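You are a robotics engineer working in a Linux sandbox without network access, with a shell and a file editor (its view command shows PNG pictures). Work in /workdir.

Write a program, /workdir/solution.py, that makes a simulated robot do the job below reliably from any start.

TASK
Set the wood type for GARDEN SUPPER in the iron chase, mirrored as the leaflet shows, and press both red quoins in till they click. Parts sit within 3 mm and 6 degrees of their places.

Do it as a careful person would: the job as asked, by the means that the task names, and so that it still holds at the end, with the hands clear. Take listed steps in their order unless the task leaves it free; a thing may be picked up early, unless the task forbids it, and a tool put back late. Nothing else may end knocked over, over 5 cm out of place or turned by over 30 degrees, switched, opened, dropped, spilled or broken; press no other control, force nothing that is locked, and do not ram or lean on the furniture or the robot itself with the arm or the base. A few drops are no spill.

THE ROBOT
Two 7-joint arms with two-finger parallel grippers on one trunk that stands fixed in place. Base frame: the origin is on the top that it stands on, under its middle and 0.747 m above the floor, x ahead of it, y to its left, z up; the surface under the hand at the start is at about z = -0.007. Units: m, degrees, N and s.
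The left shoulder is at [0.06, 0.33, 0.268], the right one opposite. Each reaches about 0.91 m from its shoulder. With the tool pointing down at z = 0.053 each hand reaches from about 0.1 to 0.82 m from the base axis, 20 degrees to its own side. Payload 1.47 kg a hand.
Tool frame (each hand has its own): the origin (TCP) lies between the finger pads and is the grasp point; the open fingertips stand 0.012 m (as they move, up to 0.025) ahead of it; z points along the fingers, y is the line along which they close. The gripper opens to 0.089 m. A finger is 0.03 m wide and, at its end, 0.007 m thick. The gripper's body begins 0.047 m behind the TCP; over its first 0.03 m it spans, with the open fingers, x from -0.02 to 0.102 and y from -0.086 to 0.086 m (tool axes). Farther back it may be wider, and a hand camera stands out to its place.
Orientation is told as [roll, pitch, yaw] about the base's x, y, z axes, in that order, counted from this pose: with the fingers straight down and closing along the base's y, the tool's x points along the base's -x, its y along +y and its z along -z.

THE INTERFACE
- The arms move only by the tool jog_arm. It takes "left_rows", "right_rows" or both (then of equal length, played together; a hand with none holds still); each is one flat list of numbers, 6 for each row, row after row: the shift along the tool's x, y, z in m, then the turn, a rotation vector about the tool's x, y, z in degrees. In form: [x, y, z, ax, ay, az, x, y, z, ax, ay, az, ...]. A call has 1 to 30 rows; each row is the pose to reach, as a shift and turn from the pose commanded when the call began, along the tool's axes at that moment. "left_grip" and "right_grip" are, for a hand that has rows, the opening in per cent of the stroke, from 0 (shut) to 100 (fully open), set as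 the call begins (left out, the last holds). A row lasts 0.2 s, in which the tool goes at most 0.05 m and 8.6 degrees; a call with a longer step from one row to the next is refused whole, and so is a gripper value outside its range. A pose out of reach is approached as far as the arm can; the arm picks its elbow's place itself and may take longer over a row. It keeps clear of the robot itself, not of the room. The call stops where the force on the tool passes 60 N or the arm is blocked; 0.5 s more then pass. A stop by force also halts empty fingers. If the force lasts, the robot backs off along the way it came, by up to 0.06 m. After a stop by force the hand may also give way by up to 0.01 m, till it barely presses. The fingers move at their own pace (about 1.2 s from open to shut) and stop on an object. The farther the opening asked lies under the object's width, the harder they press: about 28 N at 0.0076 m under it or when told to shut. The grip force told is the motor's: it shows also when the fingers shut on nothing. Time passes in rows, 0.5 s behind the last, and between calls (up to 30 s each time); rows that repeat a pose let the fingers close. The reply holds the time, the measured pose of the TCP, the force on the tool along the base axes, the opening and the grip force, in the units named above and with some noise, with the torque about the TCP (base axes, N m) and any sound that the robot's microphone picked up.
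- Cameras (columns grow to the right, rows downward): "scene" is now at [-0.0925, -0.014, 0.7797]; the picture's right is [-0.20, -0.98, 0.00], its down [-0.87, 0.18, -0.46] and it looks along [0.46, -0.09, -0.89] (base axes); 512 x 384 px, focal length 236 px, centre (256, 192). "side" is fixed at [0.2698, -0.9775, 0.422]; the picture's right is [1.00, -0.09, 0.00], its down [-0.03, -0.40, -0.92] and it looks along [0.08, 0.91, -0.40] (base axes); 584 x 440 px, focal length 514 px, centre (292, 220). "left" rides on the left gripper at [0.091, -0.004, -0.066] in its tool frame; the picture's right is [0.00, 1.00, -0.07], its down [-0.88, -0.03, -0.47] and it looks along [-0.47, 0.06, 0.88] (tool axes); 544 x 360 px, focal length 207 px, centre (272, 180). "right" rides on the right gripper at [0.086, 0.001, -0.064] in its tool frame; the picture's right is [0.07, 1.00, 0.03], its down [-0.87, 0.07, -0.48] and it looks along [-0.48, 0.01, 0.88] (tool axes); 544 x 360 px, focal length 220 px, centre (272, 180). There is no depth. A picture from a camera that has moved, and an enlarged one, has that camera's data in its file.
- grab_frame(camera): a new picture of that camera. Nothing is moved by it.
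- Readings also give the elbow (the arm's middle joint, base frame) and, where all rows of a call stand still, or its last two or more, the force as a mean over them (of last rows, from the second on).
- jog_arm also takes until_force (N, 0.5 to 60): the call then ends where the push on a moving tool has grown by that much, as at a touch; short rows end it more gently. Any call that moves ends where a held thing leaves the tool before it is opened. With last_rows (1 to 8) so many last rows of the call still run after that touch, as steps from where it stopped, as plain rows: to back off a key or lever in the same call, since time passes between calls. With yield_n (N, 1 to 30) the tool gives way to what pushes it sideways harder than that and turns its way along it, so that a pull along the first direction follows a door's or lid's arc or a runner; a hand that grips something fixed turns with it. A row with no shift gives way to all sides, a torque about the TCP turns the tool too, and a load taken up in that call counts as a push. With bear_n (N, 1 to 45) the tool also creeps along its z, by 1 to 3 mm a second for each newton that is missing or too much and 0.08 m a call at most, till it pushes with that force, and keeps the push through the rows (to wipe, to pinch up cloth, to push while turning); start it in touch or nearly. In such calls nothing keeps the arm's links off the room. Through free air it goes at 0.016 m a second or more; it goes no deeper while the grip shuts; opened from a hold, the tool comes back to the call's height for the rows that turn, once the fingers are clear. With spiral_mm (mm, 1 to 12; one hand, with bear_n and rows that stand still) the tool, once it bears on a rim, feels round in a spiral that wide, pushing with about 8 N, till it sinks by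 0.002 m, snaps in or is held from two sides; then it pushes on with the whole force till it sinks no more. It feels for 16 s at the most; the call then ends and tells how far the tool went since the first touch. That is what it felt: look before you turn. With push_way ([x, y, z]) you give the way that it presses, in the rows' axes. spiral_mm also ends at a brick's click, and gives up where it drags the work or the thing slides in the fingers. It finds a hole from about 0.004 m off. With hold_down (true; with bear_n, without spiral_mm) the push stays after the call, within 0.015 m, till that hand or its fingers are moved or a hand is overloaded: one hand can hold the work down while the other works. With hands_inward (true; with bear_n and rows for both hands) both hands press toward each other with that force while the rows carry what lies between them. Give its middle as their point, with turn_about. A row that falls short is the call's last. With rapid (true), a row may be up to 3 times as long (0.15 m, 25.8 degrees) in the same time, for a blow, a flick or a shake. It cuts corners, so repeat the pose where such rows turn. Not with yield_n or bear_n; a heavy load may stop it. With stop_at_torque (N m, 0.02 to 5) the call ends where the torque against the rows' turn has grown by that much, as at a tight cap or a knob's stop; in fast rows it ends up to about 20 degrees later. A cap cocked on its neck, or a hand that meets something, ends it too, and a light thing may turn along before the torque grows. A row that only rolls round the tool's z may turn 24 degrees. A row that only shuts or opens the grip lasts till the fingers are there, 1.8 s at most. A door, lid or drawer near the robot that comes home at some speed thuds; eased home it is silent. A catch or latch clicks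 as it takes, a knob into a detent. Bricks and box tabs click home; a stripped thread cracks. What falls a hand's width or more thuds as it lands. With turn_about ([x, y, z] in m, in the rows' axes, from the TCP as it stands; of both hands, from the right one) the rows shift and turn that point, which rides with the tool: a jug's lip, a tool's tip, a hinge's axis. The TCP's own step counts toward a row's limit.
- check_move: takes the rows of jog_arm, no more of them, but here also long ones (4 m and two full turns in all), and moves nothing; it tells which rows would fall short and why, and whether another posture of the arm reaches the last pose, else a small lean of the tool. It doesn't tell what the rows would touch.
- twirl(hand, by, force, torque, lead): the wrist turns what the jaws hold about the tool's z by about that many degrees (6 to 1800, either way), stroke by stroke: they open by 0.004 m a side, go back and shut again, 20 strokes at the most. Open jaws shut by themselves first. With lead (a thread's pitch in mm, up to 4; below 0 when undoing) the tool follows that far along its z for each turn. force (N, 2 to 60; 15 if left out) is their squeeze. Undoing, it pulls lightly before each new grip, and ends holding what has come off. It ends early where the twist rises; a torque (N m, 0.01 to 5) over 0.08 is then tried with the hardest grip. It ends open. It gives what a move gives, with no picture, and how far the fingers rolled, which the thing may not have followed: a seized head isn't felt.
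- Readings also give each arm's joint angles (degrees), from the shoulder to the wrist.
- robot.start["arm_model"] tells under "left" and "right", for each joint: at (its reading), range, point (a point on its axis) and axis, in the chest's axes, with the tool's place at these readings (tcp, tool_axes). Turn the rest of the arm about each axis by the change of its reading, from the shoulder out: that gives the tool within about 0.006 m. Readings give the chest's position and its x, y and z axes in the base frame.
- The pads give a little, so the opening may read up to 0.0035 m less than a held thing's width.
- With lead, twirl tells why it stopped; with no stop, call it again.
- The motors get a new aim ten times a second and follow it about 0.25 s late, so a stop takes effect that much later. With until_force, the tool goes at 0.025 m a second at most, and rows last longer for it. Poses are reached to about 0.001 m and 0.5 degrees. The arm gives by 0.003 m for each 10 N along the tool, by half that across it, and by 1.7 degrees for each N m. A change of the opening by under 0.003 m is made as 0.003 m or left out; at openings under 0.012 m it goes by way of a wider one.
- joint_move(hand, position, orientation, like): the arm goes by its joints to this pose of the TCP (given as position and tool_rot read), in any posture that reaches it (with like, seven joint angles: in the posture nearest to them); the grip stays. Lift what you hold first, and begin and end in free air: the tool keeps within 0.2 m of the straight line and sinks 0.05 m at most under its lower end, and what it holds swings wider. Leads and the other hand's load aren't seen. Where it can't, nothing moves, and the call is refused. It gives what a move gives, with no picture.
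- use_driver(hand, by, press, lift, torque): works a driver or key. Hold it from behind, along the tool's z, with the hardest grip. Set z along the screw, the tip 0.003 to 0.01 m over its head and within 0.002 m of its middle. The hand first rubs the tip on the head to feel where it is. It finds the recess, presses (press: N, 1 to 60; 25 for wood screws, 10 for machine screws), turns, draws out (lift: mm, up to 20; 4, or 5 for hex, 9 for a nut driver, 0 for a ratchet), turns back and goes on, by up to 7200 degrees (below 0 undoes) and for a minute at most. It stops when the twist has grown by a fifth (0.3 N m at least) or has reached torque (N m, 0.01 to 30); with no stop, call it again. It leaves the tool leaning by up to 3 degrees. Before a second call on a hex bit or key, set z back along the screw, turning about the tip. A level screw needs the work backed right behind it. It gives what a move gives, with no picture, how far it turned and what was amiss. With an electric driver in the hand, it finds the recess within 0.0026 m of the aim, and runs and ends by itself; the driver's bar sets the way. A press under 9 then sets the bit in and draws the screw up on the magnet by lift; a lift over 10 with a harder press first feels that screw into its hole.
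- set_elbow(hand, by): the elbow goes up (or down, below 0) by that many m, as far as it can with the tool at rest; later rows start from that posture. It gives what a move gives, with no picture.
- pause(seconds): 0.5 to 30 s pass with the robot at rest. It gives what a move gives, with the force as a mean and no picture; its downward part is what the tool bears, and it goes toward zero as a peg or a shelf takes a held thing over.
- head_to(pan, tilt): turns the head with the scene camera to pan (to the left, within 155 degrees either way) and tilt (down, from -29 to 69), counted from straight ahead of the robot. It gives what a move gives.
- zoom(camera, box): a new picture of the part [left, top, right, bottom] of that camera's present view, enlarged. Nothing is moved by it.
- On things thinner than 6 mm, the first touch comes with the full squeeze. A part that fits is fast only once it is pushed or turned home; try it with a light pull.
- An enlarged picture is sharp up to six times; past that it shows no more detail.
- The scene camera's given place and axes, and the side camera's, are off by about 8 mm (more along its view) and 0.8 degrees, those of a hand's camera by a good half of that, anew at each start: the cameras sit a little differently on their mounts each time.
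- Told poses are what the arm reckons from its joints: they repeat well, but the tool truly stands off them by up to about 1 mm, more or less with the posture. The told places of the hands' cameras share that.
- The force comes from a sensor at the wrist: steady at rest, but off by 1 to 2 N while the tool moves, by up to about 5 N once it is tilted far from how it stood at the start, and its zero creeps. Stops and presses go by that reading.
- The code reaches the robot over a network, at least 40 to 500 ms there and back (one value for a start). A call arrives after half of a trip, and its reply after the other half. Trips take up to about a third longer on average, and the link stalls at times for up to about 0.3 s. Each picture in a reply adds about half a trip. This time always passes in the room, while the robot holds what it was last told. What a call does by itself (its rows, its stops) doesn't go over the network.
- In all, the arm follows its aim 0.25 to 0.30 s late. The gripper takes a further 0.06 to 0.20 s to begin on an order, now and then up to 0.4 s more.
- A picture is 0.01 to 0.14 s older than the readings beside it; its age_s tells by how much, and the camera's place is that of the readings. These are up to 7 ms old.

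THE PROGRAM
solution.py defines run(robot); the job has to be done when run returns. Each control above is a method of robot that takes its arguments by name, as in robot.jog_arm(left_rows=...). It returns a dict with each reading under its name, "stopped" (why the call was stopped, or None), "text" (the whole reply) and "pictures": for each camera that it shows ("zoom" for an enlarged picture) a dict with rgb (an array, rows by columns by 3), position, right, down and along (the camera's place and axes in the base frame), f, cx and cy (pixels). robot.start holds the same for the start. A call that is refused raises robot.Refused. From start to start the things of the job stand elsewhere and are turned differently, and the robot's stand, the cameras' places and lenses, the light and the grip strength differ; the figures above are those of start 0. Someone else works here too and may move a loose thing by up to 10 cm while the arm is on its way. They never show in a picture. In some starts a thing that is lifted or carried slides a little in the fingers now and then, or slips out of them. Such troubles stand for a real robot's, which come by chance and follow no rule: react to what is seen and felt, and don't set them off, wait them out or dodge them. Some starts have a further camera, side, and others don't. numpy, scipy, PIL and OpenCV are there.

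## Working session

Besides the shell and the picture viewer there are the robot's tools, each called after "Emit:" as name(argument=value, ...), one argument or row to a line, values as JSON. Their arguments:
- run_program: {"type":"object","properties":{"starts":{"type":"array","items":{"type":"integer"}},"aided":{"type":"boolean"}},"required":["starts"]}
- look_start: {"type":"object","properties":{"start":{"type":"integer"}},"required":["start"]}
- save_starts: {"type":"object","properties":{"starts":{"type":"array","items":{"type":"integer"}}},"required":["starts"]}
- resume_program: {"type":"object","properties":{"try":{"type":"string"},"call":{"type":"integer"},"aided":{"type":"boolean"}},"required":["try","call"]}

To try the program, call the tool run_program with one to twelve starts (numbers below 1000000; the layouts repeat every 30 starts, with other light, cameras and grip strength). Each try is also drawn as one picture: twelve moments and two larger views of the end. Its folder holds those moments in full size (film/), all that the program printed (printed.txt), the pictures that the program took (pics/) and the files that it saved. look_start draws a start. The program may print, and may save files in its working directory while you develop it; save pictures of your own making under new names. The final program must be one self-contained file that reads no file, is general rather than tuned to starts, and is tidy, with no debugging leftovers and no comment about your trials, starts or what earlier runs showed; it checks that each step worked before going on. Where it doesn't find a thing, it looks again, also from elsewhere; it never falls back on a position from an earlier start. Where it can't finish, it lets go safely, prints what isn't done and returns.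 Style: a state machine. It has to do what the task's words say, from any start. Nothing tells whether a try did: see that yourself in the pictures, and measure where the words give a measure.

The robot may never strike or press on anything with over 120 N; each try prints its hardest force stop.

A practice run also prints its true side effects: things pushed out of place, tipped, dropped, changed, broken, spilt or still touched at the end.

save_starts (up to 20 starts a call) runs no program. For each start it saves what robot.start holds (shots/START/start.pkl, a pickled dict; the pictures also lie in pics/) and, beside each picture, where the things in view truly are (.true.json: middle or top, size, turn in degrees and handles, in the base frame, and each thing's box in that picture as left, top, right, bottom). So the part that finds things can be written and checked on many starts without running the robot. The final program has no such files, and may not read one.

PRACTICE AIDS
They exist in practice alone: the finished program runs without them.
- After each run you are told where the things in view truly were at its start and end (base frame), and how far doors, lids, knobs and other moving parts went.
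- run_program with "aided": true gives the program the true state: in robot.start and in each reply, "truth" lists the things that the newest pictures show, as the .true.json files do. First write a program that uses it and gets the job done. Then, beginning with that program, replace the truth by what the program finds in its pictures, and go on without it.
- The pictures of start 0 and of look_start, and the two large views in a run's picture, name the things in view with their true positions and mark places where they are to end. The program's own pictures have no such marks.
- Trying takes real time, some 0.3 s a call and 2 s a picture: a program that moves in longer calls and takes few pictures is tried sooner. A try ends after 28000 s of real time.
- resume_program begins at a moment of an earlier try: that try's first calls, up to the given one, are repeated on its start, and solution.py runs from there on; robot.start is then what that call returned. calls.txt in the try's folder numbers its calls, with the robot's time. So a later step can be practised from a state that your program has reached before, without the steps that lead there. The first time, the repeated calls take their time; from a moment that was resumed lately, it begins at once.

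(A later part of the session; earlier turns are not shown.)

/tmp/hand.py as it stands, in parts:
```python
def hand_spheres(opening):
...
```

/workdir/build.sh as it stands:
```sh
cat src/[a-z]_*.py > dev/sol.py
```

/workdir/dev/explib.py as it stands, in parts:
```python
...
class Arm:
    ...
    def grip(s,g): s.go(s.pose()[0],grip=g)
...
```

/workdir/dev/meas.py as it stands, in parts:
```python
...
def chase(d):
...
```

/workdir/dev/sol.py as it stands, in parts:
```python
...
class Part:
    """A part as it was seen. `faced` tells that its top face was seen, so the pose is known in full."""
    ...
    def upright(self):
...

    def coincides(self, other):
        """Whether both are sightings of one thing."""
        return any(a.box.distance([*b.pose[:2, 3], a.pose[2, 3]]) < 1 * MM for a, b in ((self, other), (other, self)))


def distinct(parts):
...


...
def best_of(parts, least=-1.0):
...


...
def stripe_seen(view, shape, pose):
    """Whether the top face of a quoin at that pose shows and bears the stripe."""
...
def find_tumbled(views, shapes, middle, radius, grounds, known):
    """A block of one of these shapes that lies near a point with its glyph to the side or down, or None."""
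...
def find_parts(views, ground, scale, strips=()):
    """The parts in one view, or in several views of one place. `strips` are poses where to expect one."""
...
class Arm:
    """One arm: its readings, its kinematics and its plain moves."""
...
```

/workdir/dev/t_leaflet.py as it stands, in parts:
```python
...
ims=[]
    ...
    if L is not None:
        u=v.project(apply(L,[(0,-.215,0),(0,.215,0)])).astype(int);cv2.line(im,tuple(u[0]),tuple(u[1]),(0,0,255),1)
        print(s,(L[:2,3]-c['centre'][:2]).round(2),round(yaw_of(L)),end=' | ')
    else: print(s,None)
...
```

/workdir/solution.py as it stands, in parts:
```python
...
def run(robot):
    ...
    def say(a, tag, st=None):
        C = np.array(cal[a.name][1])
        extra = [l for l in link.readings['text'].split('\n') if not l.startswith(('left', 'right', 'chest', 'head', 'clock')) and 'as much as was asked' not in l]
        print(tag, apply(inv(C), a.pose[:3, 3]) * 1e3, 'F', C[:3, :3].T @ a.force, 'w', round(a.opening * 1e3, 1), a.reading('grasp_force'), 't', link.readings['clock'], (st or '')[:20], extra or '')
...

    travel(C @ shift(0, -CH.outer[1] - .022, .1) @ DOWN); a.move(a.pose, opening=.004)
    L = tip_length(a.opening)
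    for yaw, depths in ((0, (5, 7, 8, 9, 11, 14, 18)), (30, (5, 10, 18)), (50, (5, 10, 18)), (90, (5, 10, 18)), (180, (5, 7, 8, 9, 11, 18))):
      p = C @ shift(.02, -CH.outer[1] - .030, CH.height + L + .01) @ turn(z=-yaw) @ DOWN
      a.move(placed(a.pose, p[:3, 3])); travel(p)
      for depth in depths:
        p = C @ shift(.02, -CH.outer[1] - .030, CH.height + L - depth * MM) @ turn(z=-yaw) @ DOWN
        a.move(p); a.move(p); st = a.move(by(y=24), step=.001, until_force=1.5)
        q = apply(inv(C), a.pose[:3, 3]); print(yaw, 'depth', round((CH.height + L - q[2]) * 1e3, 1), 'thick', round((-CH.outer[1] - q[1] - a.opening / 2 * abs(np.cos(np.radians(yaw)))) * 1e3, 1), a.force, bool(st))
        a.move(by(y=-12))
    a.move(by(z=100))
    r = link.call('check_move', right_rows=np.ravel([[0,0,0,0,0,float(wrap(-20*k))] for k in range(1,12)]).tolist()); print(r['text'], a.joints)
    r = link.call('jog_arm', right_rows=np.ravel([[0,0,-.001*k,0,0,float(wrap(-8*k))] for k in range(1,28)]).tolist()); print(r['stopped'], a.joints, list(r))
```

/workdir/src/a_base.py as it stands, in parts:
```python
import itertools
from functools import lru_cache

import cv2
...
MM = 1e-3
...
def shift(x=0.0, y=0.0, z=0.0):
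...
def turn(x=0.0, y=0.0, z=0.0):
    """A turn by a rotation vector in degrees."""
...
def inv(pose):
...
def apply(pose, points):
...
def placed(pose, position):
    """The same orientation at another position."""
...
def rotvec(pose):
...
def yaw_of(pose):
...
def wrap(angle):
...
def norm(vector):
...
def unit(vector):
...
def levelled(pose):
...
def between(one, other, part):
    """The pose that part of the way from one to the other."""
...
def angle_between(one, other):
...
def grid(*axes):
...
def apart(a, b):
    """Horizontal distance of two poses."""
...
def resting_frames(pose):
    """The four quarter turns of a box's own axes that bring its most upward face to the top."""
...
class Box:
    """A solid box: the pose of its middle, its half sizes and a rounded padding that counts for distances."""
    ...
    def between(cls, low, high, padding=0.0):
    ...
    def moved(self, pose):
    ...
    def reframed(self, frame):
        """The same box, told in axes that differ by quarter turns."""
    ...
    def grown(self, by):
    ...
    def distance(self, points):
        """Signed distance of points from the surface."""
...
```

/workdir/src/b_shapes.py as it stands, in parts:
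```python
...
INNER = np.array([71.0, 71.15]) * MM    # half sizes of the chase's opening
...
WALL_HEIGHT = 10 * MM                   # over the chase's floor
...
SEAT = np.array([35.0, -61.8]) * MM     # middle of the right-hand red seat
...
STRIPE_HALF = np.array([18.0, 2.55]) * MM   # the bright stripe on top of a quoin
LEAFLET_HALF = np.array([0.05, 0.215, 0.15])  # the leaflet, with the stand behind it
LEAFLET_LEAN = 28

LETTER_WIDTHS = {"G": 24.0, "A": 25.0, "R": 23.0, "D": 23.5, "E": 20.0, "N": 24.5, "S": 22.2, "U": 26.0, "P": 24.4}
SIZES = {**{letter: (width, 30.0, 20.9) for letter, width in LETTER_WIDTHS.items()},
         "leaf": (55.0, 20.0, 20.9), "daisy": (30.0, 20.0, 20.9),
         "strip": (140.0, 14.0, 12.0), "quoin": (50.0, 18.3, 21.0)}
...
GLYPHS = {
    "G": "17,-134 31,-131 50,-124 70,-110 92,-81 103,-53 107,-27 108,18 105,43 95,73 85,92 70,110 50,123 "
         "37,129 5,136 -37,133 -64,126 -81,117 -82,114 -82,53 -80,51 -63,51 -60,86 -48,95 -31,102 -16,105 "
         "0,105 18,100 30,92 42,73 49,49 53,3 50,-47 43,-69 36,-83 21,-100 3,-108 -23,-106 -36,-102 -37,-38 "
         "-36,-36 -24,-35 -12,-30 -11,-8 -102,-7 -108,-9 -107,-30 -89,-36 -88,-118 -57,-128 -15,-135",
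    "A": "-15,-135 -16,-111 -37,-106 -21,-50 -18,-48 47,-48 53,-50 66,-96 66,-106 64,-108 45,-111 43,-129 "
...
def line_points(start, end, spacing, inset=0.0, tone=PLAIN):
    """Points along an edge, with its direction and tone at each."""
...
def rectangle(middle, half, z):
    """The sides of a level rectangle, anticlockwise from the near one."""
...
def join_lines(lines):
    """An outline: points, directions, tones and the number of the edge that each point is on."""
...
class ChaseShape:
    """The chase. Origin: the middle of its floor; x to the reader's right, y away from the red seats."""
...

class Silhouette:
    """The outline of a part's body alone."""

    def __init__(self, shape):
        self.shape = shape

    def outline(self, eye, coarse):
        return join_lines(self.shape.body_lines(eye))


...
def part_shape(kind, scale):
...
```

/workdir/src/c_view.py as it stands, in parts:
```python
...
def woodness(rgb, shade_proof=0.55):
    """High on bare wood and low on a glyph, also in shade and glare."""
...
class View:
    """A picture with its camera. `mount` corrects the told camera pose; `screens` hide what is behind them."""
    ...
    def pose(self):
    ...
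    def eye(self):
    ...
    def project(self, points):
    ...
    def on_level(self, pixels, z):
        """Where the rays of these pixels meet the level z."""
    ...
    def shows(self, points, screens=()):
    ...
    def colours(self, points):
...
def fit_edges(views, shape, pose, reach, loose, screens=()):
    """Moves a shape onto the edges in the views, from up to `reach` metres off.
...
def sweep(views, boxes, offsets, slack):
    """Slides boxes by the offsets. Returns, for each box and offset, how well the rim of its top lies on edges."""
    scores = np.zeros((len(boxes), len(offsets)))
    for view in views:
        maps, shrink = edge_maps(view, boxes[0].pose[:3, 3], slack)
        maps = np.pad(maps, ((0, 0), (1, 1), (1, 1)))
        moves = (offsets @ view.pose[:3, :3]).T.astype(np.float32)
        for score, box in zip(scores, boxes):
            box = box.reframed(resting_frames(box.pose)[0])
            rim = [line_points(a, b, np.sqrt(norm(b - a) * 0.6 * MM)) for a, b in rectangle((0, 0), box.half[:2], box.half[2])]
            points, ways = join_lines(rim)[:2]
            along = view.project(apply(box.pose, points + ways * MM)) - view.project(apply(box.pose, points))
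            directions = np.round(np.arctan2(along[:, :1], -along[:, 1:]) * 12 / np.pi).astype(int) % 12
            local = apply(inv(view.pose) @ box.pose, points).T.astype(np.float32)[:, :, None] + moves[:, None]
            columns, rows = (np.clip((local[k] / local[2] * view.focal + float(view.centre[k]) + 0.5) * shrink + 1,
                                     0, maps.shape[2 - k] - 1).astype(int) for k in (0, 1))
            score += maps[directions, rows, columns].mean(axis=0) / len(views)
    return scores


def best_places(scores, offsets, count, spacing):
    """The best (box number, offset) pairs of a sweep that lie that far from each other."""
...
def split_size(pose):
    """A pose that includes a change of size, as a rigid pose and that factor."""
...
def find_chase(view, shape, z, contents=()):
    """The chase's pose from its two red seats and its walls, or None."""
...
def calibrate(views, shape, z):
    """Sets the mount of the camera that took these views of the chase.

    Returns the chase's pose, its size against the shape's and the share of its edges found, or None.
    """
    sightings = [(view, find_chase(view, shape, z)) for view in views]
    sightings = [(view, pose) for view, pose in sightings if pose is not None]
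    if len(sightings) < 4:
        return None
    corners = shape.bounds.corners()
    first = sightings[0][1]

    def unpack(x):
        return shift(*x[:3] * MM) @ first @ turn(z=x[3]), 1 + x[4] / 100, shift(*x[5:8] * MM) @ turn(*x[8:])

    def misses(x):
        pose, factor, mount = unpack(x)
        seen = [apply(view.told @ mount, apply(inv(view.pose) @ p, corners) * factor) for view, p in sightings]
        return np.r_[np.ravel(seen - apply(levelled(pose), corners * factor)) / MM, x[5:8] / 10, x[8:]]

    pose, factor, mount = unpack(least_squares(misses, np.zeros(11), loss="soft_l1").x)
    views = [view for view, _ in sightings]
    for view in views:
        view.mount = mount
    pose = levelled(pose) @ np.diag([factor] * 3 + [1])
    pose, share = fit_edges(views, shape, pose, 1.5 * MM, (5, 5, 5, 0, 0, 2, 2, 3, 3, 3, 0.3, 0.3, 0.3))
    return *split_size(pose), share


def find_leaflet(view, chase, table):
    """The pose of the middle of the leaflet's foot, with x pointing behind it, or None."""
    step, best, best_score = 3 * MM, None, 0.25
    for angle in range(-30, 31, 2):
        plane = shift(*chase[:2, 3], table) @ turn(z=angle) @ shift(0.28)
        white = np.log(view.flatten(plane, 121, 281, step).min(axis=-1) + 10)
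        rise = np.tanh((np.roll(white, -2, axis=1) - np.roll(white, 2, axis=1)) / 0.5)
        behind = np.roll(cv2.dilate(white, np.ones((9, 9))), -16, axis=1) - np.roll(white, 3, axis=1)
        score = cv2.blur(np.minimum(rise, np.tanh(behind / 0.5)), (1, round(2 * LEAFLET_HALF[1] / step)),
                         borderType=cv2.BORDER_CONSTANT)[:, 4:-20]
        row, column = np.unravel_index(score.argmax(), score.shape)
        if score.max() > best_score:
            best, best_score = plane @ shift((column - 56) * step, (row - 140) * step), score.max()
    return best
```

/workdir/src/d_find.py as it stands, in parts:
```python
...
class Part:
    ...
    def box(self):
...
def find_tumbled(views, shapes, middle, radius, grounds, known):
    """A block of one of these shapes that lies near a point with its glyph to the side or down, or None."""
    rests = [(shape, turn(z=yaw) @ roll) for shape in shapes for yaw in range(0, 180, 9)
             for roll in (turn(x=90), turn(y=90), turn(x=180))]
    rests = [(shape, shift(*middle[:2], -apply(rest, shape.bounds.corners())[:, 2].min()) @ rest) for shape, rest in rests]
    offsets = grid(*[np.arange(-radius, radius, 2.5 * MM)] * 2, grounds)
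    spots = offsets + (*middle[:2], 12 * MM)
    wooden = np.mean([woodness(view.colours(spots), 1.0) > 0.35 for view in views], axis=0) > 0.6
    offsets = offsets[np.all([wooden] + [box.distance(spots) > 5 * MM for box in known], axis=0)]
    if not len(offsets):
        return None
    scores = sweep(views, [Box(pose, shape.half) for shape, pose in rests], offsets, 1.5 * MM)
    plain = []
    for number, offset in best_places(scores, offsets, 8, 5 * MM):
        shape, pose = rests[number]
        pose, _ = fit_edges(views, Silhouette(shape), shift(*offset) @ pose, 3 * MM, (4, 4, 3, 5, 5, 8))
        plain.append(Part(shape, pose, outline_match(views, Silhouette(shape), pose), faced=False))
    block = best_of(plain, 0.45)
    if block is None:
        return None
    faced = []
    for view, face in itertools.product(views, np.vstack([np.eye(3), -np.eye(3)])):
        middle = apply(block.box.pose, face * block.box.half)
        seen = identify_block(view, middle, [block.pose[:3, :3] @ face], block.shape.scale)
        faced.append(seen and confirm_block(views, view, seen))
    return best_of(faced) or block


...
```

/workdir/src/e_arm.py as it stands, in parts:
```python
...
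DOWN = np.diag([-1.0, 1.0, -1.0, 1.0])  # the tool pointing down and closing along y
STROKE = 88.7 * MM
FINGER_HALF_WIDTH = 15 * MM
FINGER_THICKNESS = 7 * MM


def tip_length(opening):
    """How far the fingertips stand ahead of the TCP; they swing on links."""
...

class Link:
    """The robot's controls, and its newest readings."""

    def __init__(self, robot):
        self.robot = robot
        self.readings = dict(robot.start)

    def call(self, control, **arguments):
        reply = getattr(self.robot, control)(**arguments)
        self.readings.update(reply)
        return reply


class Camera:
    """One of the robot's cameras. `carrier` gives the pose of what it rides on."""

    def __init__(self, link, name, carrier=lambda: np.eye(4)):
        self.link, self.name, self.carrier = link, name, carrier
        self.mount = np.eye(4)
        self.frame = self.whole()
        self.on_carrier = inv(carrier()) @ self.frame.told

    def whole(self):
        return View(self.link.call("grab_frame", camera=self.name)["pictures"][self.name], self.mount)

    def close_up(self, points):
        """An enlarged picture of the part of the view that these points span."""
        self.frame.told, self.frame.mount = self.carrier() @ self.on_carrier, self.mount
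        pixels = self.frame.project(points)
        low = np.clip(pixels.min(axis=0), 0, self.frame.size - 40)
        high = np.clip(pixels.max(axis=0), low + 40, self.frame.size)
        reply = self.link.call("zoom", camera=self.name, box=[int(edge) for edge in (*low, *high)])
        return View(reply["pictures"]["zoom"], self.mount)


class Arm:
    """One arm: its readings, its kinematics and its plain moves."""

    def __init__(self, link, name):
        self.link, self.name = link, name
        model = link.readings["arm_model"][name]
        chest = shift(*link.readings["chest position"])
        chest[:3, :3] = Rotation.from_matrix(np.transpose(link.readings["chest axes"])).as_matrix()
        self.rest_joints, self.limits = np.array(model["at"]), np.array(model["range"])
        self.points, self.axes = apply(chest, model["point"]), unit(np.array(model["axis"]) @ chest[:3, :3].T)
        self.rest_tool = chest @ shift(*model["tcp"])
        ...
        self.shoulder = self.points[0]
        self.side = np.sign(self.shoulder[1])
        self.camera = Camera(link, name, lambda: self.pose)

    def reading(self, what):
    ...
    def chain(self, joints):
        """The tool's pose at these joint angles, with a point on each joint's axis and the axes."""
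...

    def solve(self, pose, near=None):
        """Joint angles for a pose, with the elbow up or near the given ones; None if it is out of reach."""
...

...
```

View /tmp/m.png

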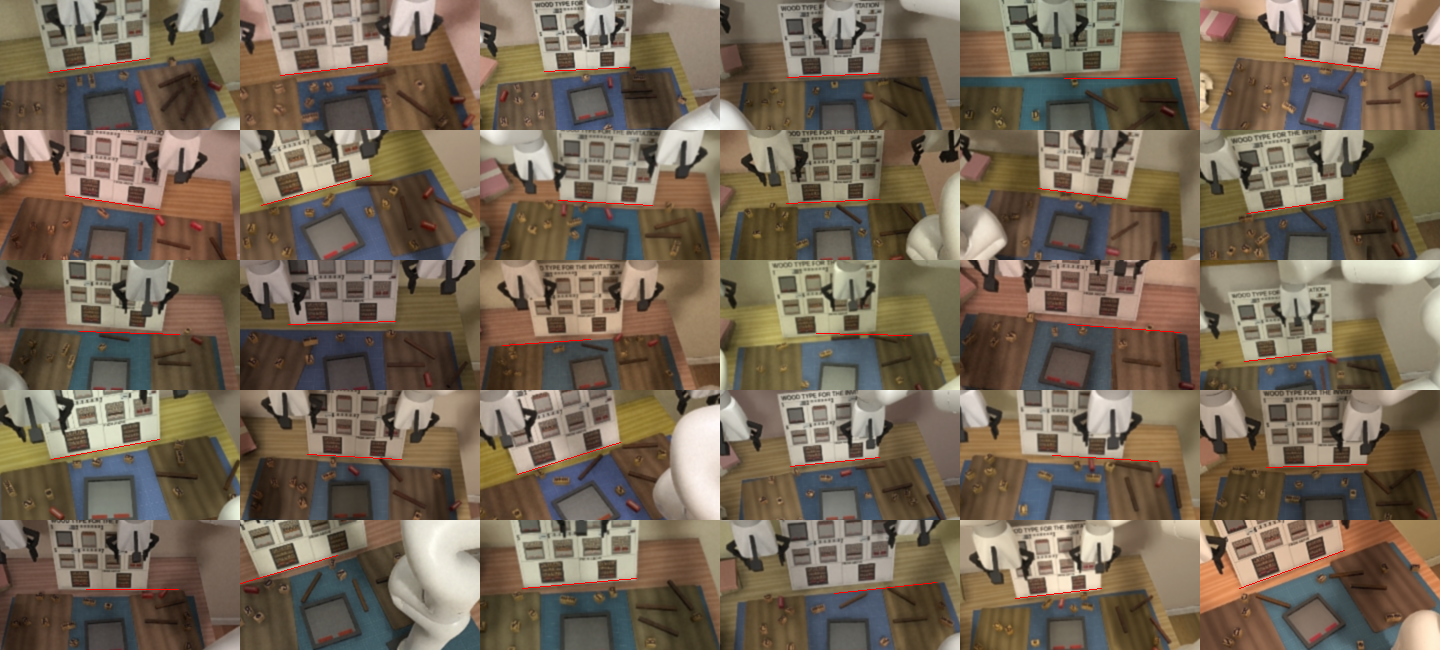

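```bash
cd /workdir && python3 - <<'EOF'
s=open('src/c_view.py').read()
s=s[:s.index('def find_leaflet')]+'''def find_leaflet(view, chase, table):
    """The pose of the leaflet's face, which stands behind the chase, or None."""
    shape = LeafletShape()
    poses = [shift(*chase[:2, 3], table) @ turn(z=yaw) @ turn(y=LEAFLET_LEAN - 90) @ shift(shape.half[0])
             for yaw in range(-20, 21, 2)]
    offsets = grid(np.arange(0.12, 0.40, 0.004), np.arange(-0.2, 0.2, 0.004), [0])
    scores = sweep([view], [Box(pose, shape.half) for pose in poses], offsets, 5 * MM)
    fits = [fit_edges([view], shape, shift(*offset) @ poses[number], 12 * MM, (10, 10, 0.5, 0.3, 0.3, 2))
            for number, offset in best_places(scores, offsets, 4, 0.015)]
    return max((fit for fit in fits if fit[1] > 0.4), key=lambda fit: fit[1], default=[None])[0]
'''
s=s.replace('''            box = box.reframed(resting_frames(box.pose)[0])
''','').replace("how well the rim of its top lies on edges","how well the rim of its z face lies on edges")
open('src/c_view.py','w').write(s)
s=open('src/d_find.py').read()
s=s.replace("    scores = sweep(views, [Box(pose, shape.half) for shape, pose in rests], offsets, 1.5 * MM)","    scores = sweep(views, [Box(pose, shape.half).reframed(resting_frames(pose)[0]) for shape, pose in rests],\n                   offsets, 1.5 * MM)")
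open('src/d_find.py','w').write(s)
s=open('src/b_shapes.py').read()
s=s.replace('''LEAFLET_HALF = np.array([0.05, 0.215, 0.15])  # the leaflet, with the stand behind it
LEAFLET_LEAN = 28
''','''LEAFLET_LEAN = 30                       # degrees back from upright
''').replace('''class Silhouette:''','''class LeafletShape:
    """The leaflet, an A3 card. Origin: the middle of its face; x up the face, z toward the reader."""

    half = np.array([0.1485, 0.21, 0.0])
    bounds = Box.between(-half - (0, 0, 0.06), half)

    def outline(self, eye, coarse):
        return join_lines([line_points(a, b, 10 * MM) for a, b in rectangle((0, 0), self.half[:2], 0)])


class Silhouette:''')
open('src/b_shapes.py','w').write(s)
s=open('dev/t_leaflet.py').read()
s=s.replace("u=v.project(apply(L,[(0,-.215,0),(0,.215,0)])).astype(int);cv2.line(im,tuple(u[0]),tuple(u[1]),(0,0,255),1)","L=L@shift(-.1485)@turn(y=60)").replace("(L[:2,3]-c['centre'][:2]).round(2)","(L[:3,3]-c['centre']).round(3)")
open('dev/t_leaflet.py','w').write(s)

s=open('src/e_arm.py').read()
s=s[:s.index('    def solve(')]
s=s.replace('''FINGER_HALF_WIDTH = 15 * MM
FINGER_THICKNESS = 7 * MM
''','''FINGER_HALF_WIDTH = 15 * MM
TIP_THICKNESS = 7.3 * MM
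RIB_THICKNESS = 14 * MM                 # of a finger with the rib on its back
RIB_START = 7 * MM                      # from the fingertip
''').replace('''class Link:
    """The robot's controls, and its newest readings."""
''','''def hand_spheres(opening):
    """Points and spheres (x, y, z, radius) that outline the hand, in the tool frame."""
    gap, tip = opening / 2, tip_length(opening)
    pad = grid(np.linspace(-1, 1, 7) * FINGER_HALF_WIDTH, (0, TIP_THICKNESS), np.arange(0, -33, -8) * MM, [0])
    rib = grid((-7.5 * MM, 0, 7.5 * MM), [RIB_THICKNESS], np.arange(0, -25, -6) * MM - RIB_START, [0])
    links = np.array([(-6, 8, -42, 11), (6, 8, -42, 11), (0, 26, -61, 12), (0, 38, -72, 12)]) * MM
    side = np.vstack([np.vstack([pad, rib, links]) + (0, gap, tip, 0), np.array([(0, 22, -72, 31), (0, 15, -112, 37)]) * MM])
    camera_and_wrist = [(95, 0, -78, 21), (60, 0, -110, 10), (-40, 0, -105, 26),
                        (0, 0, -165, 42), (0, 0, -210, 42), (0, 0, -255, 45)]
    return np.vstack([side, side * (1, -1, 1, 1), np.array(camera_and_wrist) * MM])


def finger_screens(opening):
    """What the fingers hide from the hand's camera, in the tool frame."""
    gap, tip = opening / 2, tip_length(opening)
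    pieces = [(FINGER_HALF_WIDTH, -0.6 * MM, RIB_THICKNESS, 0), (17 * MM, -2 * MM, 45 * MM, 34 * MM)]
    return [Box.between((-x - MM, sign * (gap + inner), -0.1), (x + MM, sign * (gap + outer), tip + MM - start))
            for x, inner, outer, start in pieces for sign in (-1, 1)]


class Link:
    """The robot's controls, its newest readings and what it has heard."""
''').replace('''        self.readings = dict(robot.start)
''','''        self.readings = dict(robot.start)
        self.sounds = []
''').replace('''        self.readings.update(reply)
''','''        self.readings.update(reply)
        self.sounds += [line for line in reply["text"].splitlines() if line.startswith("heard")]
''').replace('''        self.camera = Camera(link, name, lambda: self.pose)
''','''        self.camera = Camera(link, name, lambda: self.pose, lambda: finger_screens(self.opening))
        self.aim = self.pose
''').replace('''    """One arm: its readings, its kinematics and its plain moves."""''','''    """One arm: its readings, its kinematics and its plain moves. `aim` follows the commanded pose."""''')
a=s.index('class Camera');b=s.index('class Arm')
s=s[:a]+'''class Camera:
    """One of the robot's cameras. `carrier` gives the pose of what it rides on, `screens` what rides along."""

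    def __init__(self, link, name, carrier=lambda: np.eye(4), screens=lambda: []):
        self.link, self.name, self.carrier, self.screens = link, name, carrier, screens
        self.mount = np.eye(4)
        self.frame = self.whole()
        self.on_carrier = inv(carrier()) @ self.frame.told

    def _view(self, picture):
        return View(picture, self.mount, [box.moved(self.carrier()) for box in self.screens()])

    def whole(self):
        return self._view(self.link.call("grab_frame", camera=self.name)["pictures"][self.name])

    def preview(self, carrier):
        """The camera's geometry with its carrier at that pose."""
        self.frame.told, self.frame.mount = carrier @ self.on_carrier, self.mount
        self.frame.screens = [box.moved(carrier) for box in self.screens()]
        return self.frame

    def close_up(self, points):
        """An enlarged picture of the part of the view that these points span."""
        pixels = self.preview(self.carrier()).project(points)
        low = np.clip(pixels.min(axis=0), 0, self.frame.size - 40)
        high = np.clip(pixels.max(axis=0), low + 40, self.frame.size)
        reply = self.link.call("zoom", camera=self.name, box=[int(edge) for edge in (*low, *high)])
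        return self._view(reply["pictures"]["zoom"])


'''+s[b:]
s+='''    def solve(self, pose):
        """Joint angles for a pose, with the elbow up; None if it is out of reach."""
        best, best_slack = None, 1.0
        for elbow in (40, 0, -40):
            joints = self._solve_with_elbow(pose, elbow)
            if joints is not None and self.slack(joints) > best_slack:
                best, best_slack = joints, self.slack(joints)
            if best_slack > 20:
                break
        return best

    def _solve_with_elbow(self, pose, elbow):
        out = apply(pose, (0, 0, -0.25)) - self.shoulder
        joints = np.array([self.axes[0, 2] * np.degrees(np.arctan2(out[1], out[0])) - elbow, 0, elbow, 115, 0, 65, 0])
        joints[6] = yaw_of(inv(self.chain(joints)[0]) @ pose) * np.sign(self.axes[6] @ self.rest_tool[:3, 2])
        for _ in range(20):
            tool, points, axes = self.chain(joints)
            miss = np.r_[pose[:3, 3] - tool[:3, 3], 0.2 * cv2.Rodrigues(pose[:3, :3] @ tool[:3, :3].T)[0].ravel()]
            if norm(miss) < 0.3 * MM:
                return wrap(joints - self.limits.mean(axis=1)) + self.limits.mean(axis=1)
            slopes = np.hstack([np.cross(axes, tool[:3, 3] - points), 0.2 * axes]).T * [1, 1, 0, 1, 1, 1, 1]
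            step = np.degrees(slopes.T @ np.linalg.solve(slopes @ slopes.T + 1e-4 * np.eye(6), miss))
            joints = joints + step * min(1, 30 / abs(step).max())
        return None

    def slack(self, joints):
        """Degrees left to the nearest end of a joint."""
        return min((joints - self.limits[:, 0]).min(), (self.limits[:, 1] - joints).min())

    def winding(self, joints):
        """Degrees that the tool turns about the vertical on the way to these joint angles."""
        poses = [self.chain(step)[0] for step in np.linspace(self.joints, joints, 9)]
        return sum(rotvec(after @ inv(before))[2] for before, after in zip(poses, poses[1:]))

    def _rows(self, poses):
        legs = [inv(self.aim) @ pose for pose in poses]
        return {f"{self.name}_rows": [float(value) for leg in legs for value in (*leg[:3, 3], *rotvec(leg))]}

    def move(self, *path, step=0.04, opening=None, **options):
        """Moves the tool through these poses on straight lines. Returns why it was stopped, or None."""
        poses = [self.aim]
        for start, end in zip((self.aim, *path), path):
            count = int(max(norm(end[:3, 3] - start[:3, 3]) / step, angle_between(start, end) / 8)) + 1
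            poses += [between(start, end, k / count) for k in range(1, count + 1)]
        if opening is not None:
            options[f"{self.name}_grip"] = float(np.clip(100 * opening / STROKE, 0, 100))
        for first in range(1, len(poses), 30):
            rows = poses[first:first + 30]
            stopped = self.link.call("jog_arm", **self._rows(rows), **options)["stopped"]
            if stopped:
                self.aim = self._nearest_on(poses) if "row's line" in stopped else self.pose
                return stopped
            self.aim = rows[-1]
        return None

    def _nearest_on(self, poses):
        here = self.pose
        steps = [between(a, b, part) for a, b in zip(poses, poses[1:]) for part in np.linspace(0, 1, 11)]
        return min(steps, key=lambda pose: norm(pose[:3, 3] - here[:3, 3]) + 0.02 * np.linalg.norm((pose - here)[:3, :3]))

    def settle(self):
        """To be called at rest in free air: makes the aim agree with the readings."""
        self.aim = between(self.aim, self.pose, 0.7)

    def set_opening(self, opening):
        """Opens or shuts the fingers and waits for them."""
        for _ in range(3):
            before = self.opening
            self.move(self.aim, opening=opening)
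            if abs(self.opening - opening) < 2 * MM or abs(self.opening - before) < 0.3 * MM or self.squeezes:
                return

    @property
    def squeezes(self):
        return self.reading("grasp_force") > 8

    def reaches(self, *path):
        return "fall short" not in self.link.call("check_move", **self._rows(path))["text"]

    def swing(self, pose, joints):
        """Goes to a pose by the joints. Returns whether it got there."""
        angles = Rotation.from_matrix((pose @ DOWN)[:3, :3]).as_euler("xyz", degrees=True)
        try:
            stopped = self.link.call("joint_move", hand=self.name, position=pose[:3, 3].tolist(),
                                     orientation=angles.tolist(), like=joints.tolist())["stopped"]
        except self.link.robot.Refused:
            return False
        self.aim = self.pose
        return not stopped
'''
open('src/e_arm.py','w').write(s)
EOF
sh build.sh; python3 dev/t_leaflet.py
```

```text
0 [ 0.255 -0.009 -0.008] -2 | 1 [ 0.256  0.002 -0.008] 3 | 2 [ 0.178 -0.009 -0.014] -5 | 3 [ 0.233  0.022 -0.012] 5 | 4 [ 0.212  0.017 -0.005] 2 | 5 [ 0.259 -0.023 -0.007] -4 | 6 [ 0.194 -0.015 -0.01 ] -7 | 7 [ 0.177 -0.028 -0.006] 2 | 8 [ 0.226 -0.009 -0.005] -2 | 9 [ 0.226 -0.034 -0.007] -6 | 10 [ 0.238 -0.041 -0.007] -1 | 11 [ 0.24   0.048 -0.008] 7 | 12 [ 0.245 -0.017 -0.004] -4 | 13 [ 0.232  0.03  -0.008] 0 | 14 [ 0.229  0.049 -0.011] 3 | 15 [ 0.245  0.003 -0.006] -1 | 16 [ 0.249 -0.024 -0.007] 1 | 17 [ 0.255  0.019 -0.007] -1 | 18 [ 0.239 -0.033 -0.011] 1 | 19 [ 0.231 -0.005 -0.013] -4 | 20 [ 0.253 -0.013 -0.011] 3 | 21 [ 0.257  0.008 -0.013] 5 | 22 [ 0.236 -0.005 -0.006] -7 | 23 [ 0.227 -0.003 -0.006] -2 | 24 [ 0.24   0.003 -0.006] -4 | 25 [ 0.257 -0.043 -0.008] -6 | 26 [ 0.236  0.035 -0.008] 5 | 27 [ 0.244 -0.039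 -0.01 ] -2 | 28 [ 0.225  0.016 -0.01 ] 2 | 29 [ 0.231 -0.007 -0.007] 7 | 
```

```bash
cd /workdir && python3 - <<'EOF'
s=open('src/c_view.py').read()
s=s[:s.index('def find_leaflet')]+'''def find_leaflet(view, chase, table):
    """The room that the leaflet takes up behind the chase, as a box; or None."""
    shape = LeafletShape()
    poses = [shift(*chase[:2, 3], table) @ turn(z=yaw) @ turn(y=LEAFLET_LEAN - 90) @ np.diag([size] * 3 + [1])
             for yaw in range(-16, 17, 2) for size in np.arange(0.85, 1.16, 0.05)]
    offsets = grid(np.arange(0.12, 0.36, 0.005), np.arange(-0.15, 0.15, 0.005), [0])
    scores = sweep([view], [Box(pose @ shift(shape.half[0]), shape.half) for pose in poses], offsets, 5 * MM)
    fits = [fit_edges([view], shape, shift(*offset) @ poses[number], 12 * MM, (10, 10, 0, 0, 3, 2, 3))
            for number, offset in best_places(scores, offsets, 4, 0.015)]
    pose, share = max(fits, key=lambda fit: fit[1], default=(None, 0))
    if share < 0.4:
        return None
    pose, size = split_size(pose @ shape.bounds.pose)
    return Box(pose, shape.bounds.half * size)
'''
open('src/c_view.py','w').write(s)
s=open('src/b_shapes.py').read()
s=s.replace("an A3 card. Origin: the middle of its face;","about A3 in size. Origin: the middle of its foot;").replace("bounds = Box.between(-half - (0, 0, 0.06), half)","bounds = Box.between((0, -half[1], -0.06), (2 * half[0], half[1], 0))").replace("rectangle((0, 0), self.half[:2], 0)])","rectangle((self.half[0], 0), self.half[:2], 0)])")
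open('src/b_shapes.py','w').write(s)
s=open('dev/t_leaflet.py').read()
s=s.replace("L=L@shift(-.1485)@turn(y=60)","print(round(L.half[1]/.21,2),round(np.degrees(np.arccos(L.pose[2,0]))),end=' #');L=L.pose@shift(-L.half[0],0,L.half[2])@turn(y=60)")
open('dev/t_leaflet.py','w').write(s)
EOF
cat > src/f_room.py <<'EOF'


# ---------------------------------------------------------------- the forme

ROWS = ("GARDEN"[::-1], ["strip"], ["leaf", "daisy", "leaf"], ["strip"], "SUPPER"[::-1], ["strip"], ["quoin"] * 2)


class Slot:
    """A part's place in the chase's frame. `filled` is the pose of the part that sits there."""

    def __init__(self, shape, x, y, row, column):
        self.shape, self.kind = shape, shape.kind
        self.pose = shift(x, y, shape.half[2])
        self.row, self.column = row, column
        self.ends_row = column == len(ROWS[row]) - 1
        self.filled = None
        self.clicked = False
        self.attempts = 0

    def __str__(self):
        return f"{self.kind} (row {self.row + 1}, place {self.column + 1})"

    @property
    def rim(self):
        """Height of the wall or strip that the fingertips have to stay over."""
        beside_wall = self.row == 0 or self.kind == "strip"
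        return (WALL_HEIGHT if beside_wall else SIZES["strip"][2] * MM) * self.shape.scale

    def facing(self, pose):
        """A part's pose, told the way round that is nearer to the slot's if both ways are alike."""
        return pose @ turn(z=180) if self.shape.reversible and pose[0, 0] < 0 else pose


def lay_out(scale):
    """The slots in the order of setting: row by row from the far wall, with the play shared out evenly."""
    rows = [[part_shape(kind, scale) for kind in row] for row in ROWS]
    width, y = INNER * scale
    y_gap = 2 * (y - sum(row[0].half[1] for row in rows)) / (len(rows) + 1)
    slots = []
    for number, row in enumerate(rows):
        x, x_gap = -width, 2 * (width - sum(shape.half[0] for shape in row)) / (len(row) + 1)
        y -= y_gap + 2 * row[0].half[1]
        for column, shape in enumerate(row):
            x += x_gap + 2 * shape.half[0]
            middle = SEAT * (2 * column - 1, 1) * scale if shape.kind == "quoin" else (x - shape.half[0], y + shape.half[1])
            slots.append(Slot(shape, *middle, number, column))
    return slots


# ---------------------------------------------------------------- the work place

CARRY_HEIGHT = 0.048                    # of the lowest point of hand and load, over the table
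MAST = Box.between((-0.06, 0, 0), (-0.04, 0, 0.8), 0.04)


class Bench:
    """What is known of the work place, and the ways through it."""

    def __init__(self, arms):
        self.arms = arms
        self.table = 0.0
        self.fixtures = [MAST] + [Box.between(arm.shoulder * (1, 1, 0), arm.shoulder, 0.058) for arm in arms]
        self.chase, self.chase_shape = None, ChaseShape(1.0)
        self.slots, self.loose = [], []
        self.at_work = list(arms)

    @property
    def scale(self):
        return self.chase_shape.scale

    def contents(self, without=None):
        """The parts that are set, in the chase's frame."""
        return [slot.shape.bounds.moved(slot.filled) for slot in self.slots if slot.filled is not None and slot is not without]

    def forme(self, without=None):
        return [box.moved(self.chase) for box in self.chase_shape.walls + self.contents(without)]

    def things(self, without=None):
        loose = [part.box for part in self.loose if part is not without and part.credible]
        return [self.chase_shape.plate.moved(self.chase)] + self.forme() + loose

    def clearance(self, pose, spheres, boxes):
        """The least distance of spheres that ride with a pose from these boxes and the table."""
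        points = apply(pose, spheres[:, :3])
        near = [box.distance(points) for box in boxes if box.distance(pose[:3, 3]) < 0.35]
        return (np.min(near + [points[:, 2] - self.table], axis=0) - spheres[:, 3]).min()

    def park(self, arm):
        """Takes an arm out to its own side, high up."""
        goal = shift(*arm.shoulder + (0.14, 0.22 * arm.side, 0)) @ turn(z=180) @ DOWN
        if self.chase is None:
            arm.move(placed(arm.aim, (*arm.aim[:2, 3], max(arm.aim[2, 3], 0.25))))
        if self._go(arm, goal, None) and arm in self.at_work:
            self.at_work.remove(arm)

    def park_all(self, but=None):
        for arm in sorted(self.at_work, key=lambda arm: -arm.pose[1, 3] * arm.side):
            if arm is not but:
                self.park(arm)

    def travel(self, arm, goal, load=None):
        """Takes the tool to a pose over all that lies on the table. `load` is the box that it holds."""
        self.park_all(but=arm)
        self.at_work = [other for other in self.arms if other is arm or other in self.at_work]
        return self._go(arm, goal, load)

    def _go(self, arm, goal, load):
        joints = arm.solve(goal)
        if joints is None:
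            return False
        spheres = hand_spheres(arm.opening)
        if load:
            spheres = np.vstack([spheres, np.c_[load.corners(), np.zeros(8)]])
        hub = arm.shoulder + (0.27, -0.2 * arm.side, -0.15)
        for route in self._routes(arm, goal, arm.winding(joints), hub):
            if self._passable(arm, route, spheres):
                return self._follow(arm, route, goal, spheres)
        route = self._sweep(arm, arm.aim, placed(arm.aim, hub + (0, 0, 0.1)), 0)
        if self._passable(arm, route, spheres) and not self._follow(arm, route, route[-1], spheres):
            return False
        above = self._raised(goal @ shift(z=-0.04), spheres, 0.11)
        return arm.swing(above, joints) and self._follow(arm, [above], goal, spheres)

    def _routes(self, arm, goal, winding, hub):
        yield self._sweep(arm, arm.aim, goal, winding)
        stops = [arm.aim, placed(arm.aim, hub), placed(goal, hub), goal]
        yield [pose for leg in zip(stops, stops[1:], (0, winding, 0)) for pose in self._sweep(arm, *leg)]

    @staticmethod
    def _sweep(arm, start, end, winding):
        """Poses on a way that turns by about `winding` and keeps off the arm's own base."""
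        leans = [Rotation.align_vectors([pose[:3, 2]], [(0, 0, -1)])[0].as_rotvec(degrees=True) for pose in (start, end)]
        yaws = [yaw_of(turn(*-lean) @ pose @ DOWN) for lean, pose in zip(leans, (start, end))]
        yaws[1] = yaws[0] + winding + wrap(yaws[1] - yaws[0] - winding)
        ends = [pose[:3, 3] - arm.shoulder for pose in (start, end)]
        ends = [np.r_[out, min(0.27, norm(out[:2])), lean, yaw] for out, lean, yaw in zip(ends, leans, yaws)]
        count = int(min(7, max(apart(start, end) / 0.08, abs(yaws[1] - yaws[0]) / 40))) + 2
        poses = []
        for x, y, z, least, *lean, yaw in np.linspace(*ends, count):
            stretch = max(1, least / np.hypot(x, y))
            poses.append(shift(*arm.shoulder + (x * stretch, y * stretch, z)) @ turn(*lean) @ turn(z=yaw) @ DOWN)
        return poses

    def _raised(self, pose, spheres, height=CARRY_HEIGHT):
        return shift(z=max(0, height - self.clearance(pose, spheres, []))) @ pose

    def _passable(self, arm, route, spheres):
        route = [self._raised(pose, spheres) for pose in route]
        gaps = [self.clearance(between(a, b, part), spheres, self.fixtures)
                for a, b in zip(route, route[1:]) for part in (0, 0.33, 0.67, 1)]
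        return min(gaps) > min(0.02, gaps[0], gaps[-1]) - 0.005 and arm.reaches(*route)

    def _follow(self, arm, route, goal, spheres):
        if arm.move(*(self._raised(pose, spheres) for pose in route), goal, goal):
            return False
        if norm(arm.pose[:3, 3] - goal[:3, 3]) > 5 * MM or angle_between(arm.pose, goal) > 3:
            arm.aim = arm.pose
            return False
        arm.settle()
        return True

    def viewpoints(self, arms, points, eye, like):
        """Arms and tool poses that put the hand's camera at the eye, or near it, with these points in view."""
        turns = [turn(z=yaw) @ turn(y=lean) @ DOWN for yaw in range(0, 360, 30) for lean in (0, -25, 30)]
        inward = unit(np.array([0.33, 0.0, eye[2] + 0.1]) - eye)
        for retreat, arm in itertools.product((0, 0.04, 0.08, 0.13), arms):
            first = arm.aim if like is None else like
            for pose in [first] + sorted(turns, key=lambda pose: angle_between(first, pose) + 400 * (1 + pose[2, 2])):
                pose = placed(pose, eye + inward * retreat - pose[:3, :3] @ arm.camera.on_carrier[:3, 3])
                spheres = hand_spheres(arm.opening)
                if (arm.camera.preview(pose).shows(points).all() and self.clearance(pose, spheres, []) > 0.04
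                        and self.clearance(pose, spheres, self.fixtures) > 0.025 and arm.solve(pose) is not None):
                    yield arm, pose

    def look(self, arms, subject, way, margin, like=None):
        """A close-up of a box with that margin round it, by a hand camera that stands that way off it; or None."""
        for arm, pose in itertools.islice(self.viewpoints(arms, subject.corners(), subject.pose[:3, 3] + way, like), 4):
            if self.travel(arm, pose):
                rim = grid((-margin, margin), (-margin, margin), [0]) @ levelled(pose)[:3, :3].T
                return arm.camera.close_up((subject.corners()[:, None] + rim).reshape(-1, 3))
        return None

    def arms_for(self, point):
        """The arms, the handier one for that place first."""
        return sorted(self.arms, key=lambda arm: norm(point - arm.shoulder) - 0.1 * (arm in self.at_work))
EOF
cat > src/g_plan.py <<'EOF'


# ---------------------------------------------------------------- choosing a grasp

class Grasp:
    """A way to take a part.

    `pose` is the part's pose, `grip` the tool's pose in the part's frame and `width` the size between the pads.
    With `rest`, the part can't be set from this grasp and is first put down elsewhere, turned that way up.
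    """

    def __init__(self, part, pose, frame, along, height, lean=0, rest=None):
        self.part, self.shape, self.pose, self.rest = part, part.shape, pose, rest
        box = part.shape.bounds.reframed(frame)
        self.width = 2 * box.half[1]
        self.grip = (box.pose @ shift(along, 0, height - box.half[2]) @ turn(y=lean) @ DOWN
                     @ shift(z=-tip_length(self.width)))
        self.cost = abs(lean) / 40
        self.arm = self.opening = None

    @property
    def tool(self):
        return self.pose @ self.grip

    @property
    def load(self):
        """The held part, in the tool frame."""
        return self.shape.bounds.moved(inv(self.grip))


def setting_grasps(part, slot):
    """Grasps from above that leave the fingers clear of all else in the chase."""
    half = part.shape.half
    if part.kind == "strip":
        quarter, height, spots = 0, 2 * half[2] - 6 * MM, (0, 12, -12, 24, -24)
    elif part.kind == "quoin":
        quarter, height, spots = 90, slot.rim + 1.8 * MM, (0, 3, -3)
    else:
        least = max(0, (FINGER_HALF_WIDTH - half[0]) / MM + 3)
        quarter, height, spots = 0, slot.rim + 1.3 * MM, (least, least + 3) + (10, -8) * (part.kind == "leaf")
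    for pose in [part.pose, part.pose @ turn(z=180)][:1 + part.shape.reversible]:
        for (rank, spot), side in itertools.product(enumerate(spots), (1, -1)):
            grasp = Grasp(part, pose, turn(z=quarter + 90 - 90 * side), side * spot * MM, height)
            grasp.cost += 0.15 * rank
            yield grasp


def moving_grasps(part):
    """Grasps for putting a part down elsewhere; one that lies on another face is turned toward upright."""
    for frame, lean, roll in itertools.product(resting_frames(part.pose), range(-30, 61, 15), (0, 90, -90)):
        half, up = part.shape.bounds.reframed(frame).half, frame[2, 2]
        rest = turn(y=roll) @ inv(frame)
        if half[1] > 0.035 or not -30 <= lean + roll <= 60 or (roll and rest[2, 2] < up + 0.5):
            continue
        lowest = [3 * MM + FINGER_HALF_WIDTH * abs(np.sin(np.radians(angle))) for angle in (lean, lean + roll)]
        if roll:
            spots = [(np.sign(roll) * (half[0] - max(lowest[1], half[0] - 6 * MM)), max(lowest[0], half[2] - 6 * MM))]
        else:
            spots = [(k * max(half[0] - 12 * MM, 9 * MM), max(lowest[0], 0.8 * half[2])) for k in (0, 1, -1)]
        for rank, (along, height) in enumerate(spots):
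            grasp = Grasp(part, part.pose, frame, along, height, lean, rest)
            grasp.cost += 0.3 * (rank > 0) + 5 * (1 - rest[2, 2])
            yield grasp


def reach_cost(bench, arm, pose):
    """How awkward a tool pose is for an arm; None if it is out of reach."""
    joints = arm.solve(pose) if norm(pose[:3, 3] - arm.shoulder) < 0.8 else None
    if joints is None:
        return None
    points = arm.chain(joints)[1]
    forearm = np.linspace(points[4], points[3], 6)
    gap = min(box.distance(forearm).min() for box in bench.fixtures) - 0.05
    if gap < 0:
        return None
    return (max(0, 1 - arm.slack(joints) / 12) + max(0, 1 - gap / 0.05) + 2 * norm(pose[:2, 3] - arm.shoulder[:2])
            + 0.25 * (arm not in bench.at_work))


def feasible_grasps(bench, part, grasps, slot, failed):
    """Those of the grasps that are clear and in reach, each with its arm and opening; the best first."""
    things, found = bench.things(without=part), []
    for grasp in grasps:
        tool, rooms = grasp.tool, []
        for gap in (7 * MM, 4.5 * MM, 2.5 * MM):
            spheres = hand_spheres(grasp.width + 2 * gap)
            rooms.append((min(gap, bench.clearance(tool, spheres, things + bench.fixtures)), gap))
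        room, gap = max(rooms)
        if room < 0.8 * MM:
            continue
        spheres = hand_spheres(grasp.width + 2 * gap)
        body_room = bench.clearance(tool, spheres[spheres[:, 3] > 0], bench.fixtures)
        cost = grasp.cost + 2 * max(0, 1 - room / (5 * MM)) + 2 * max(0, 1 - body_room / 0.03)
        poses = [tool, tool @ shift(z=-0.05)] + [bench.chase @ slot.pose @ grasp.grip] * (grasp.rest is None)
        for arm in bench.arms:
            costs = list(itertools.takewhile(lambda c: c is not None, (reach_cost(bench, arm, pose) for pose in poses)))
            if len(costs) == len(poses):
                option = copy.copy(grasp)
                option.arm, option.opening = arm, grasp.width + 2 * gap
                option.cost = cost + max(costs) + 3 * sum(
                    one is arm and apart(pose, tool) < 0.02 and angle_between(pose, tool) < 10 for one, pose in failed)
                found.append(option)
    return sorted(found, key=lambda grasp: grasp.cost)


def choose_grasp(bench, part, slot, failed):
    """The grasp that brings a part nearer to its slot, or None."""
    if part.upright:
        direct = feasible_grasps(bench, part, setting_grasps(part, slot), slot, failed)
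        if direct and direct[0].cost < 5:
            return direct[0]
    return next(iter(feasible_grasps(bench, part, moving_grasps(part), slot, failed)), None)


def resting_places(bench, grasp, overview):
    """Poses on free, even ground where a held part can be put down; the best first."""
    spots = grid(np.arange(0.18, 0.5, 0.02), np.arange(-0.44, 0.45, 0.02), [bench.table])
    spots[bench.chase_shape.bounds.moved(bench.chase).distance(spots) < 5 * MM, 2] = bench.chase[2, 3]
    boxes = bench.things()[1:] + bench.fixtures
    room = np.min([box.distance(spots + (0, 0, 8 * MM)) for box in boxes], axis=0) - norm(grasp.shape.half[:2])
    patch = grid(*[np.linspace(-1, 1, 7) * (grasp.shape.half.max() + 5 * MM)] * 2, [0])
    uneven = np.array([np.ptp(woodness(overview.colours(spot + patch), 1.0)) for spot in spots])
    costs = (3 * np.maximum(0, 1 - room / 0.05) + 3 * np.maximum(0, uneven - 0.2)
             + 2 * abs(norm(spots[:, :2] - grasp.arm.shoulder[:2]) - 0.38) + norm(spots - grasp.arm.pose[:3, 3]))
    spheres = hand_spheres(grasp.width + 10 * MM)
    for spot in spots[np.argsort(costs)[:40]]:
        options = []
        for yaw in range(0, 360, 30):
            rest = turn(z=yaw) @ grasp.rest
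            pose = shift(*spot - (0, 0, apply(rest, grasp.shape.bounds.corners())[:, 2].min())) @ rest
            tool = pose @ grasp.grip
            clear = bench.clearance(tool, spheres[spheres[:, 3] > 0], boxes) > 8 * MM
            cost = reach_cost(bench, grasp.arm, tool) if clear else None
            if cost is not None:
                options.append((cost + angle_between(tool, grasp.arm.pose) / 200, yaw, pose))
        if options:
            yield min(options)[2]
EOF
cat > src/h_job.py <<'EOF'


# ---------------------------------------------------------------- the job

MOST_ATTEMPTS = 14                      # at one slot
TOUCH = {"step": 1 * MM, "until_force": 2.5}
LOWER = {"step": 3 * MM, "until_force": 4}
RELEASE = 3.6 * MM                      # by which the fingers open inside the chase
SIDE_GAP = 3.5 * MM                     # that a part keeps from its neighbours on its way down
CALIBRATION_VIEWS = ((90, 0.17, 0, 0), (90, 0.24, 25, 0.08), (180, 0.24, 0, 0.12), (180, 0.24, 0, -0.12),
                     (-90, 0.17, 0, 0), (-90, 0.24, 25, -0.08))  # turn, height, lean, shift sideways


class CannotFinish(Exception):
    """The job can't go on."""


class Slipped(Exception):
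    """The held part has left the fingers."""


class Job:
    """A state machine: each state is a method that returns the next state, or None at the end."""

    def __init__(self, robot):
        self.link = Link(robot)
        self.arms = [Arm(self.link, name) for name in ("left", "right")]
        self.bench = Bench(self.arms)
        self.scene = self.overview = None
        self.slot = self.part = self.grasp = None
        self.holding = False
        self.failed_grasps = []
        self.searches = iter(())
        self.reviews = 0

    def run(self):
        state = self.prepare
        try:
            while state:
                try:
                    state = state()
                except Slipped:
                    state = self.recover
        except (CannotFinish, self.link.robot.Refused) as reason:
            print(f"Stopped: {reason}")
            self.let_go()
        self.bench.park_all()
        self.report()

    # ------------------------------------------------------------ states: getting to know the bench

    def prepare(self):
        """Finds the chase and its size, and calibrates the cameras on it."""
        bench = self.bench
        bench.park_all()
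        self.link.call("head_to", pan=0, tilt=62)
        self.scene = Camera(self.link, "scene")
        bench.chase = self.spot_chase()
        leaflet = find_leaflet(self.scene.whole(), bench.chase, bench.table)
        bench.fixtures += [leaflet] * bool(leaflet)
        sizes = [self.calibrate_hand(arm) for arm in self.arms]
        bench.chase_shape = ChaseShape(float(np.mean(sizes)))
        bench.table = bench.chase[2, 3] - bench.chase_shape.floor
        bench.slots = lay_out(bench.scale)
        bench.park_all()
        self.calibrate_scene()
        if leaflet:
            view = self.scene.close_up(leaflet.grown(0.04).corners())
            bench.fixtures[-1] = find_leaflet(view, bench.chase, bench.table) or leaflet
        self.survey()
        return self.choose

    def choose(self):
        """Picks the next slot and the likeliest sighting of a part for it."""
        slot = next((slot for slot in self.bench.slots if slot.filled is None), None)
        if slot is None:
            return self.review
        if slot is not self.slot:
            self.slot, self.failed_grasps, self.searches = slot, [], self.ways_to_search()
        self.part = best_of(part for part in self.bench.loose if part.kind == slot.kind)
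        return self.inspect if self.part else self.search

    def search(self):
        """Looks for a missing part in the next way that is left."""
        way = next(self.searches, None)
        if way is None:
            raise CannotFinish(f"no part found for {self.slot}")
        way()
        return self.choose

    def inspect(self):
        """Takes a close look at the part from two sides, and decides how to take it."""
        bench, expected = self.bench, self.part
        self.part = self.look_closely(expected)
        if self.part is None or self.part.kind != self.slot.kind:
            return self.choose
        self.slot.attempts += 1
        if self.slot.attempts > MOST_ATTEMPTS:
            raise CannotFinish(f"too many attempts at {self.slot}")
        self.grasp = choose_grasp(bench, self.part, self.slot, self.failed_grasps)
        return self.pick if self.grasp else self.make_room

    def make_room(self):
        """Moves away the nearest neighbour of a part that can't be taken."""
        bench = self.bench
        others = [part for part in bench.loose if part is not self.part and part.credible]
        for other in sorted(others, key=lambda other: other.box.distance(self.part.pose[:3, 3]))[:3]:
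            other = self.look_closely(other)
            if other is None:
                return self.choose
            grasps = feasible_grasps(bench, other, moving_grasps(other), self.slot, self.failed_grasps)
            if grasps:
                self.part, self.grasp = other, grasps[0]
                return self.pick
        raise CannotFinish(f"no way to take the part for {self.slot}")

    # ------------------------------------------------------------ states: handling

    def pick(self):
        grasp, arm = self.grasp, self.grasp.arm
        tool, above = grasp.tool, grasp.tool @ shift(z=-0.05)
        if not (self.bench.travel(arm, above) and arm.reaches(tool)):
            self.failed_grasps.append((arm, tool))
            return self.inspect
        arm.set_opening(grasp.opening)
        arm.move(tool, step=5 * MM, until_force=4)
        if norm(arm.pose[:3, 3] - tool[:3, 3]) < 2.5 * MM:
            arm.set_opening(grasp.width - 10 * MM)
            self.holding = arm.squeezes and abs(arm.opening - grasp.width) < 3.5 * MM
        if not self.holding:
            self.failed_grasps.append((arm, tool))
            arm.set_opening(grasp.opening)
            arm.move(above)
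            arm.set_opening(STROKE)
            return self.inspect
        self.bench.loose.remove(self.part)
        arm.move(shift(z=0.02) @ arm.aim @ shift(z=-0.025), step=0.015)
        self.check_hold()
        return self.carry if grasp.rest is None else self.put_aside

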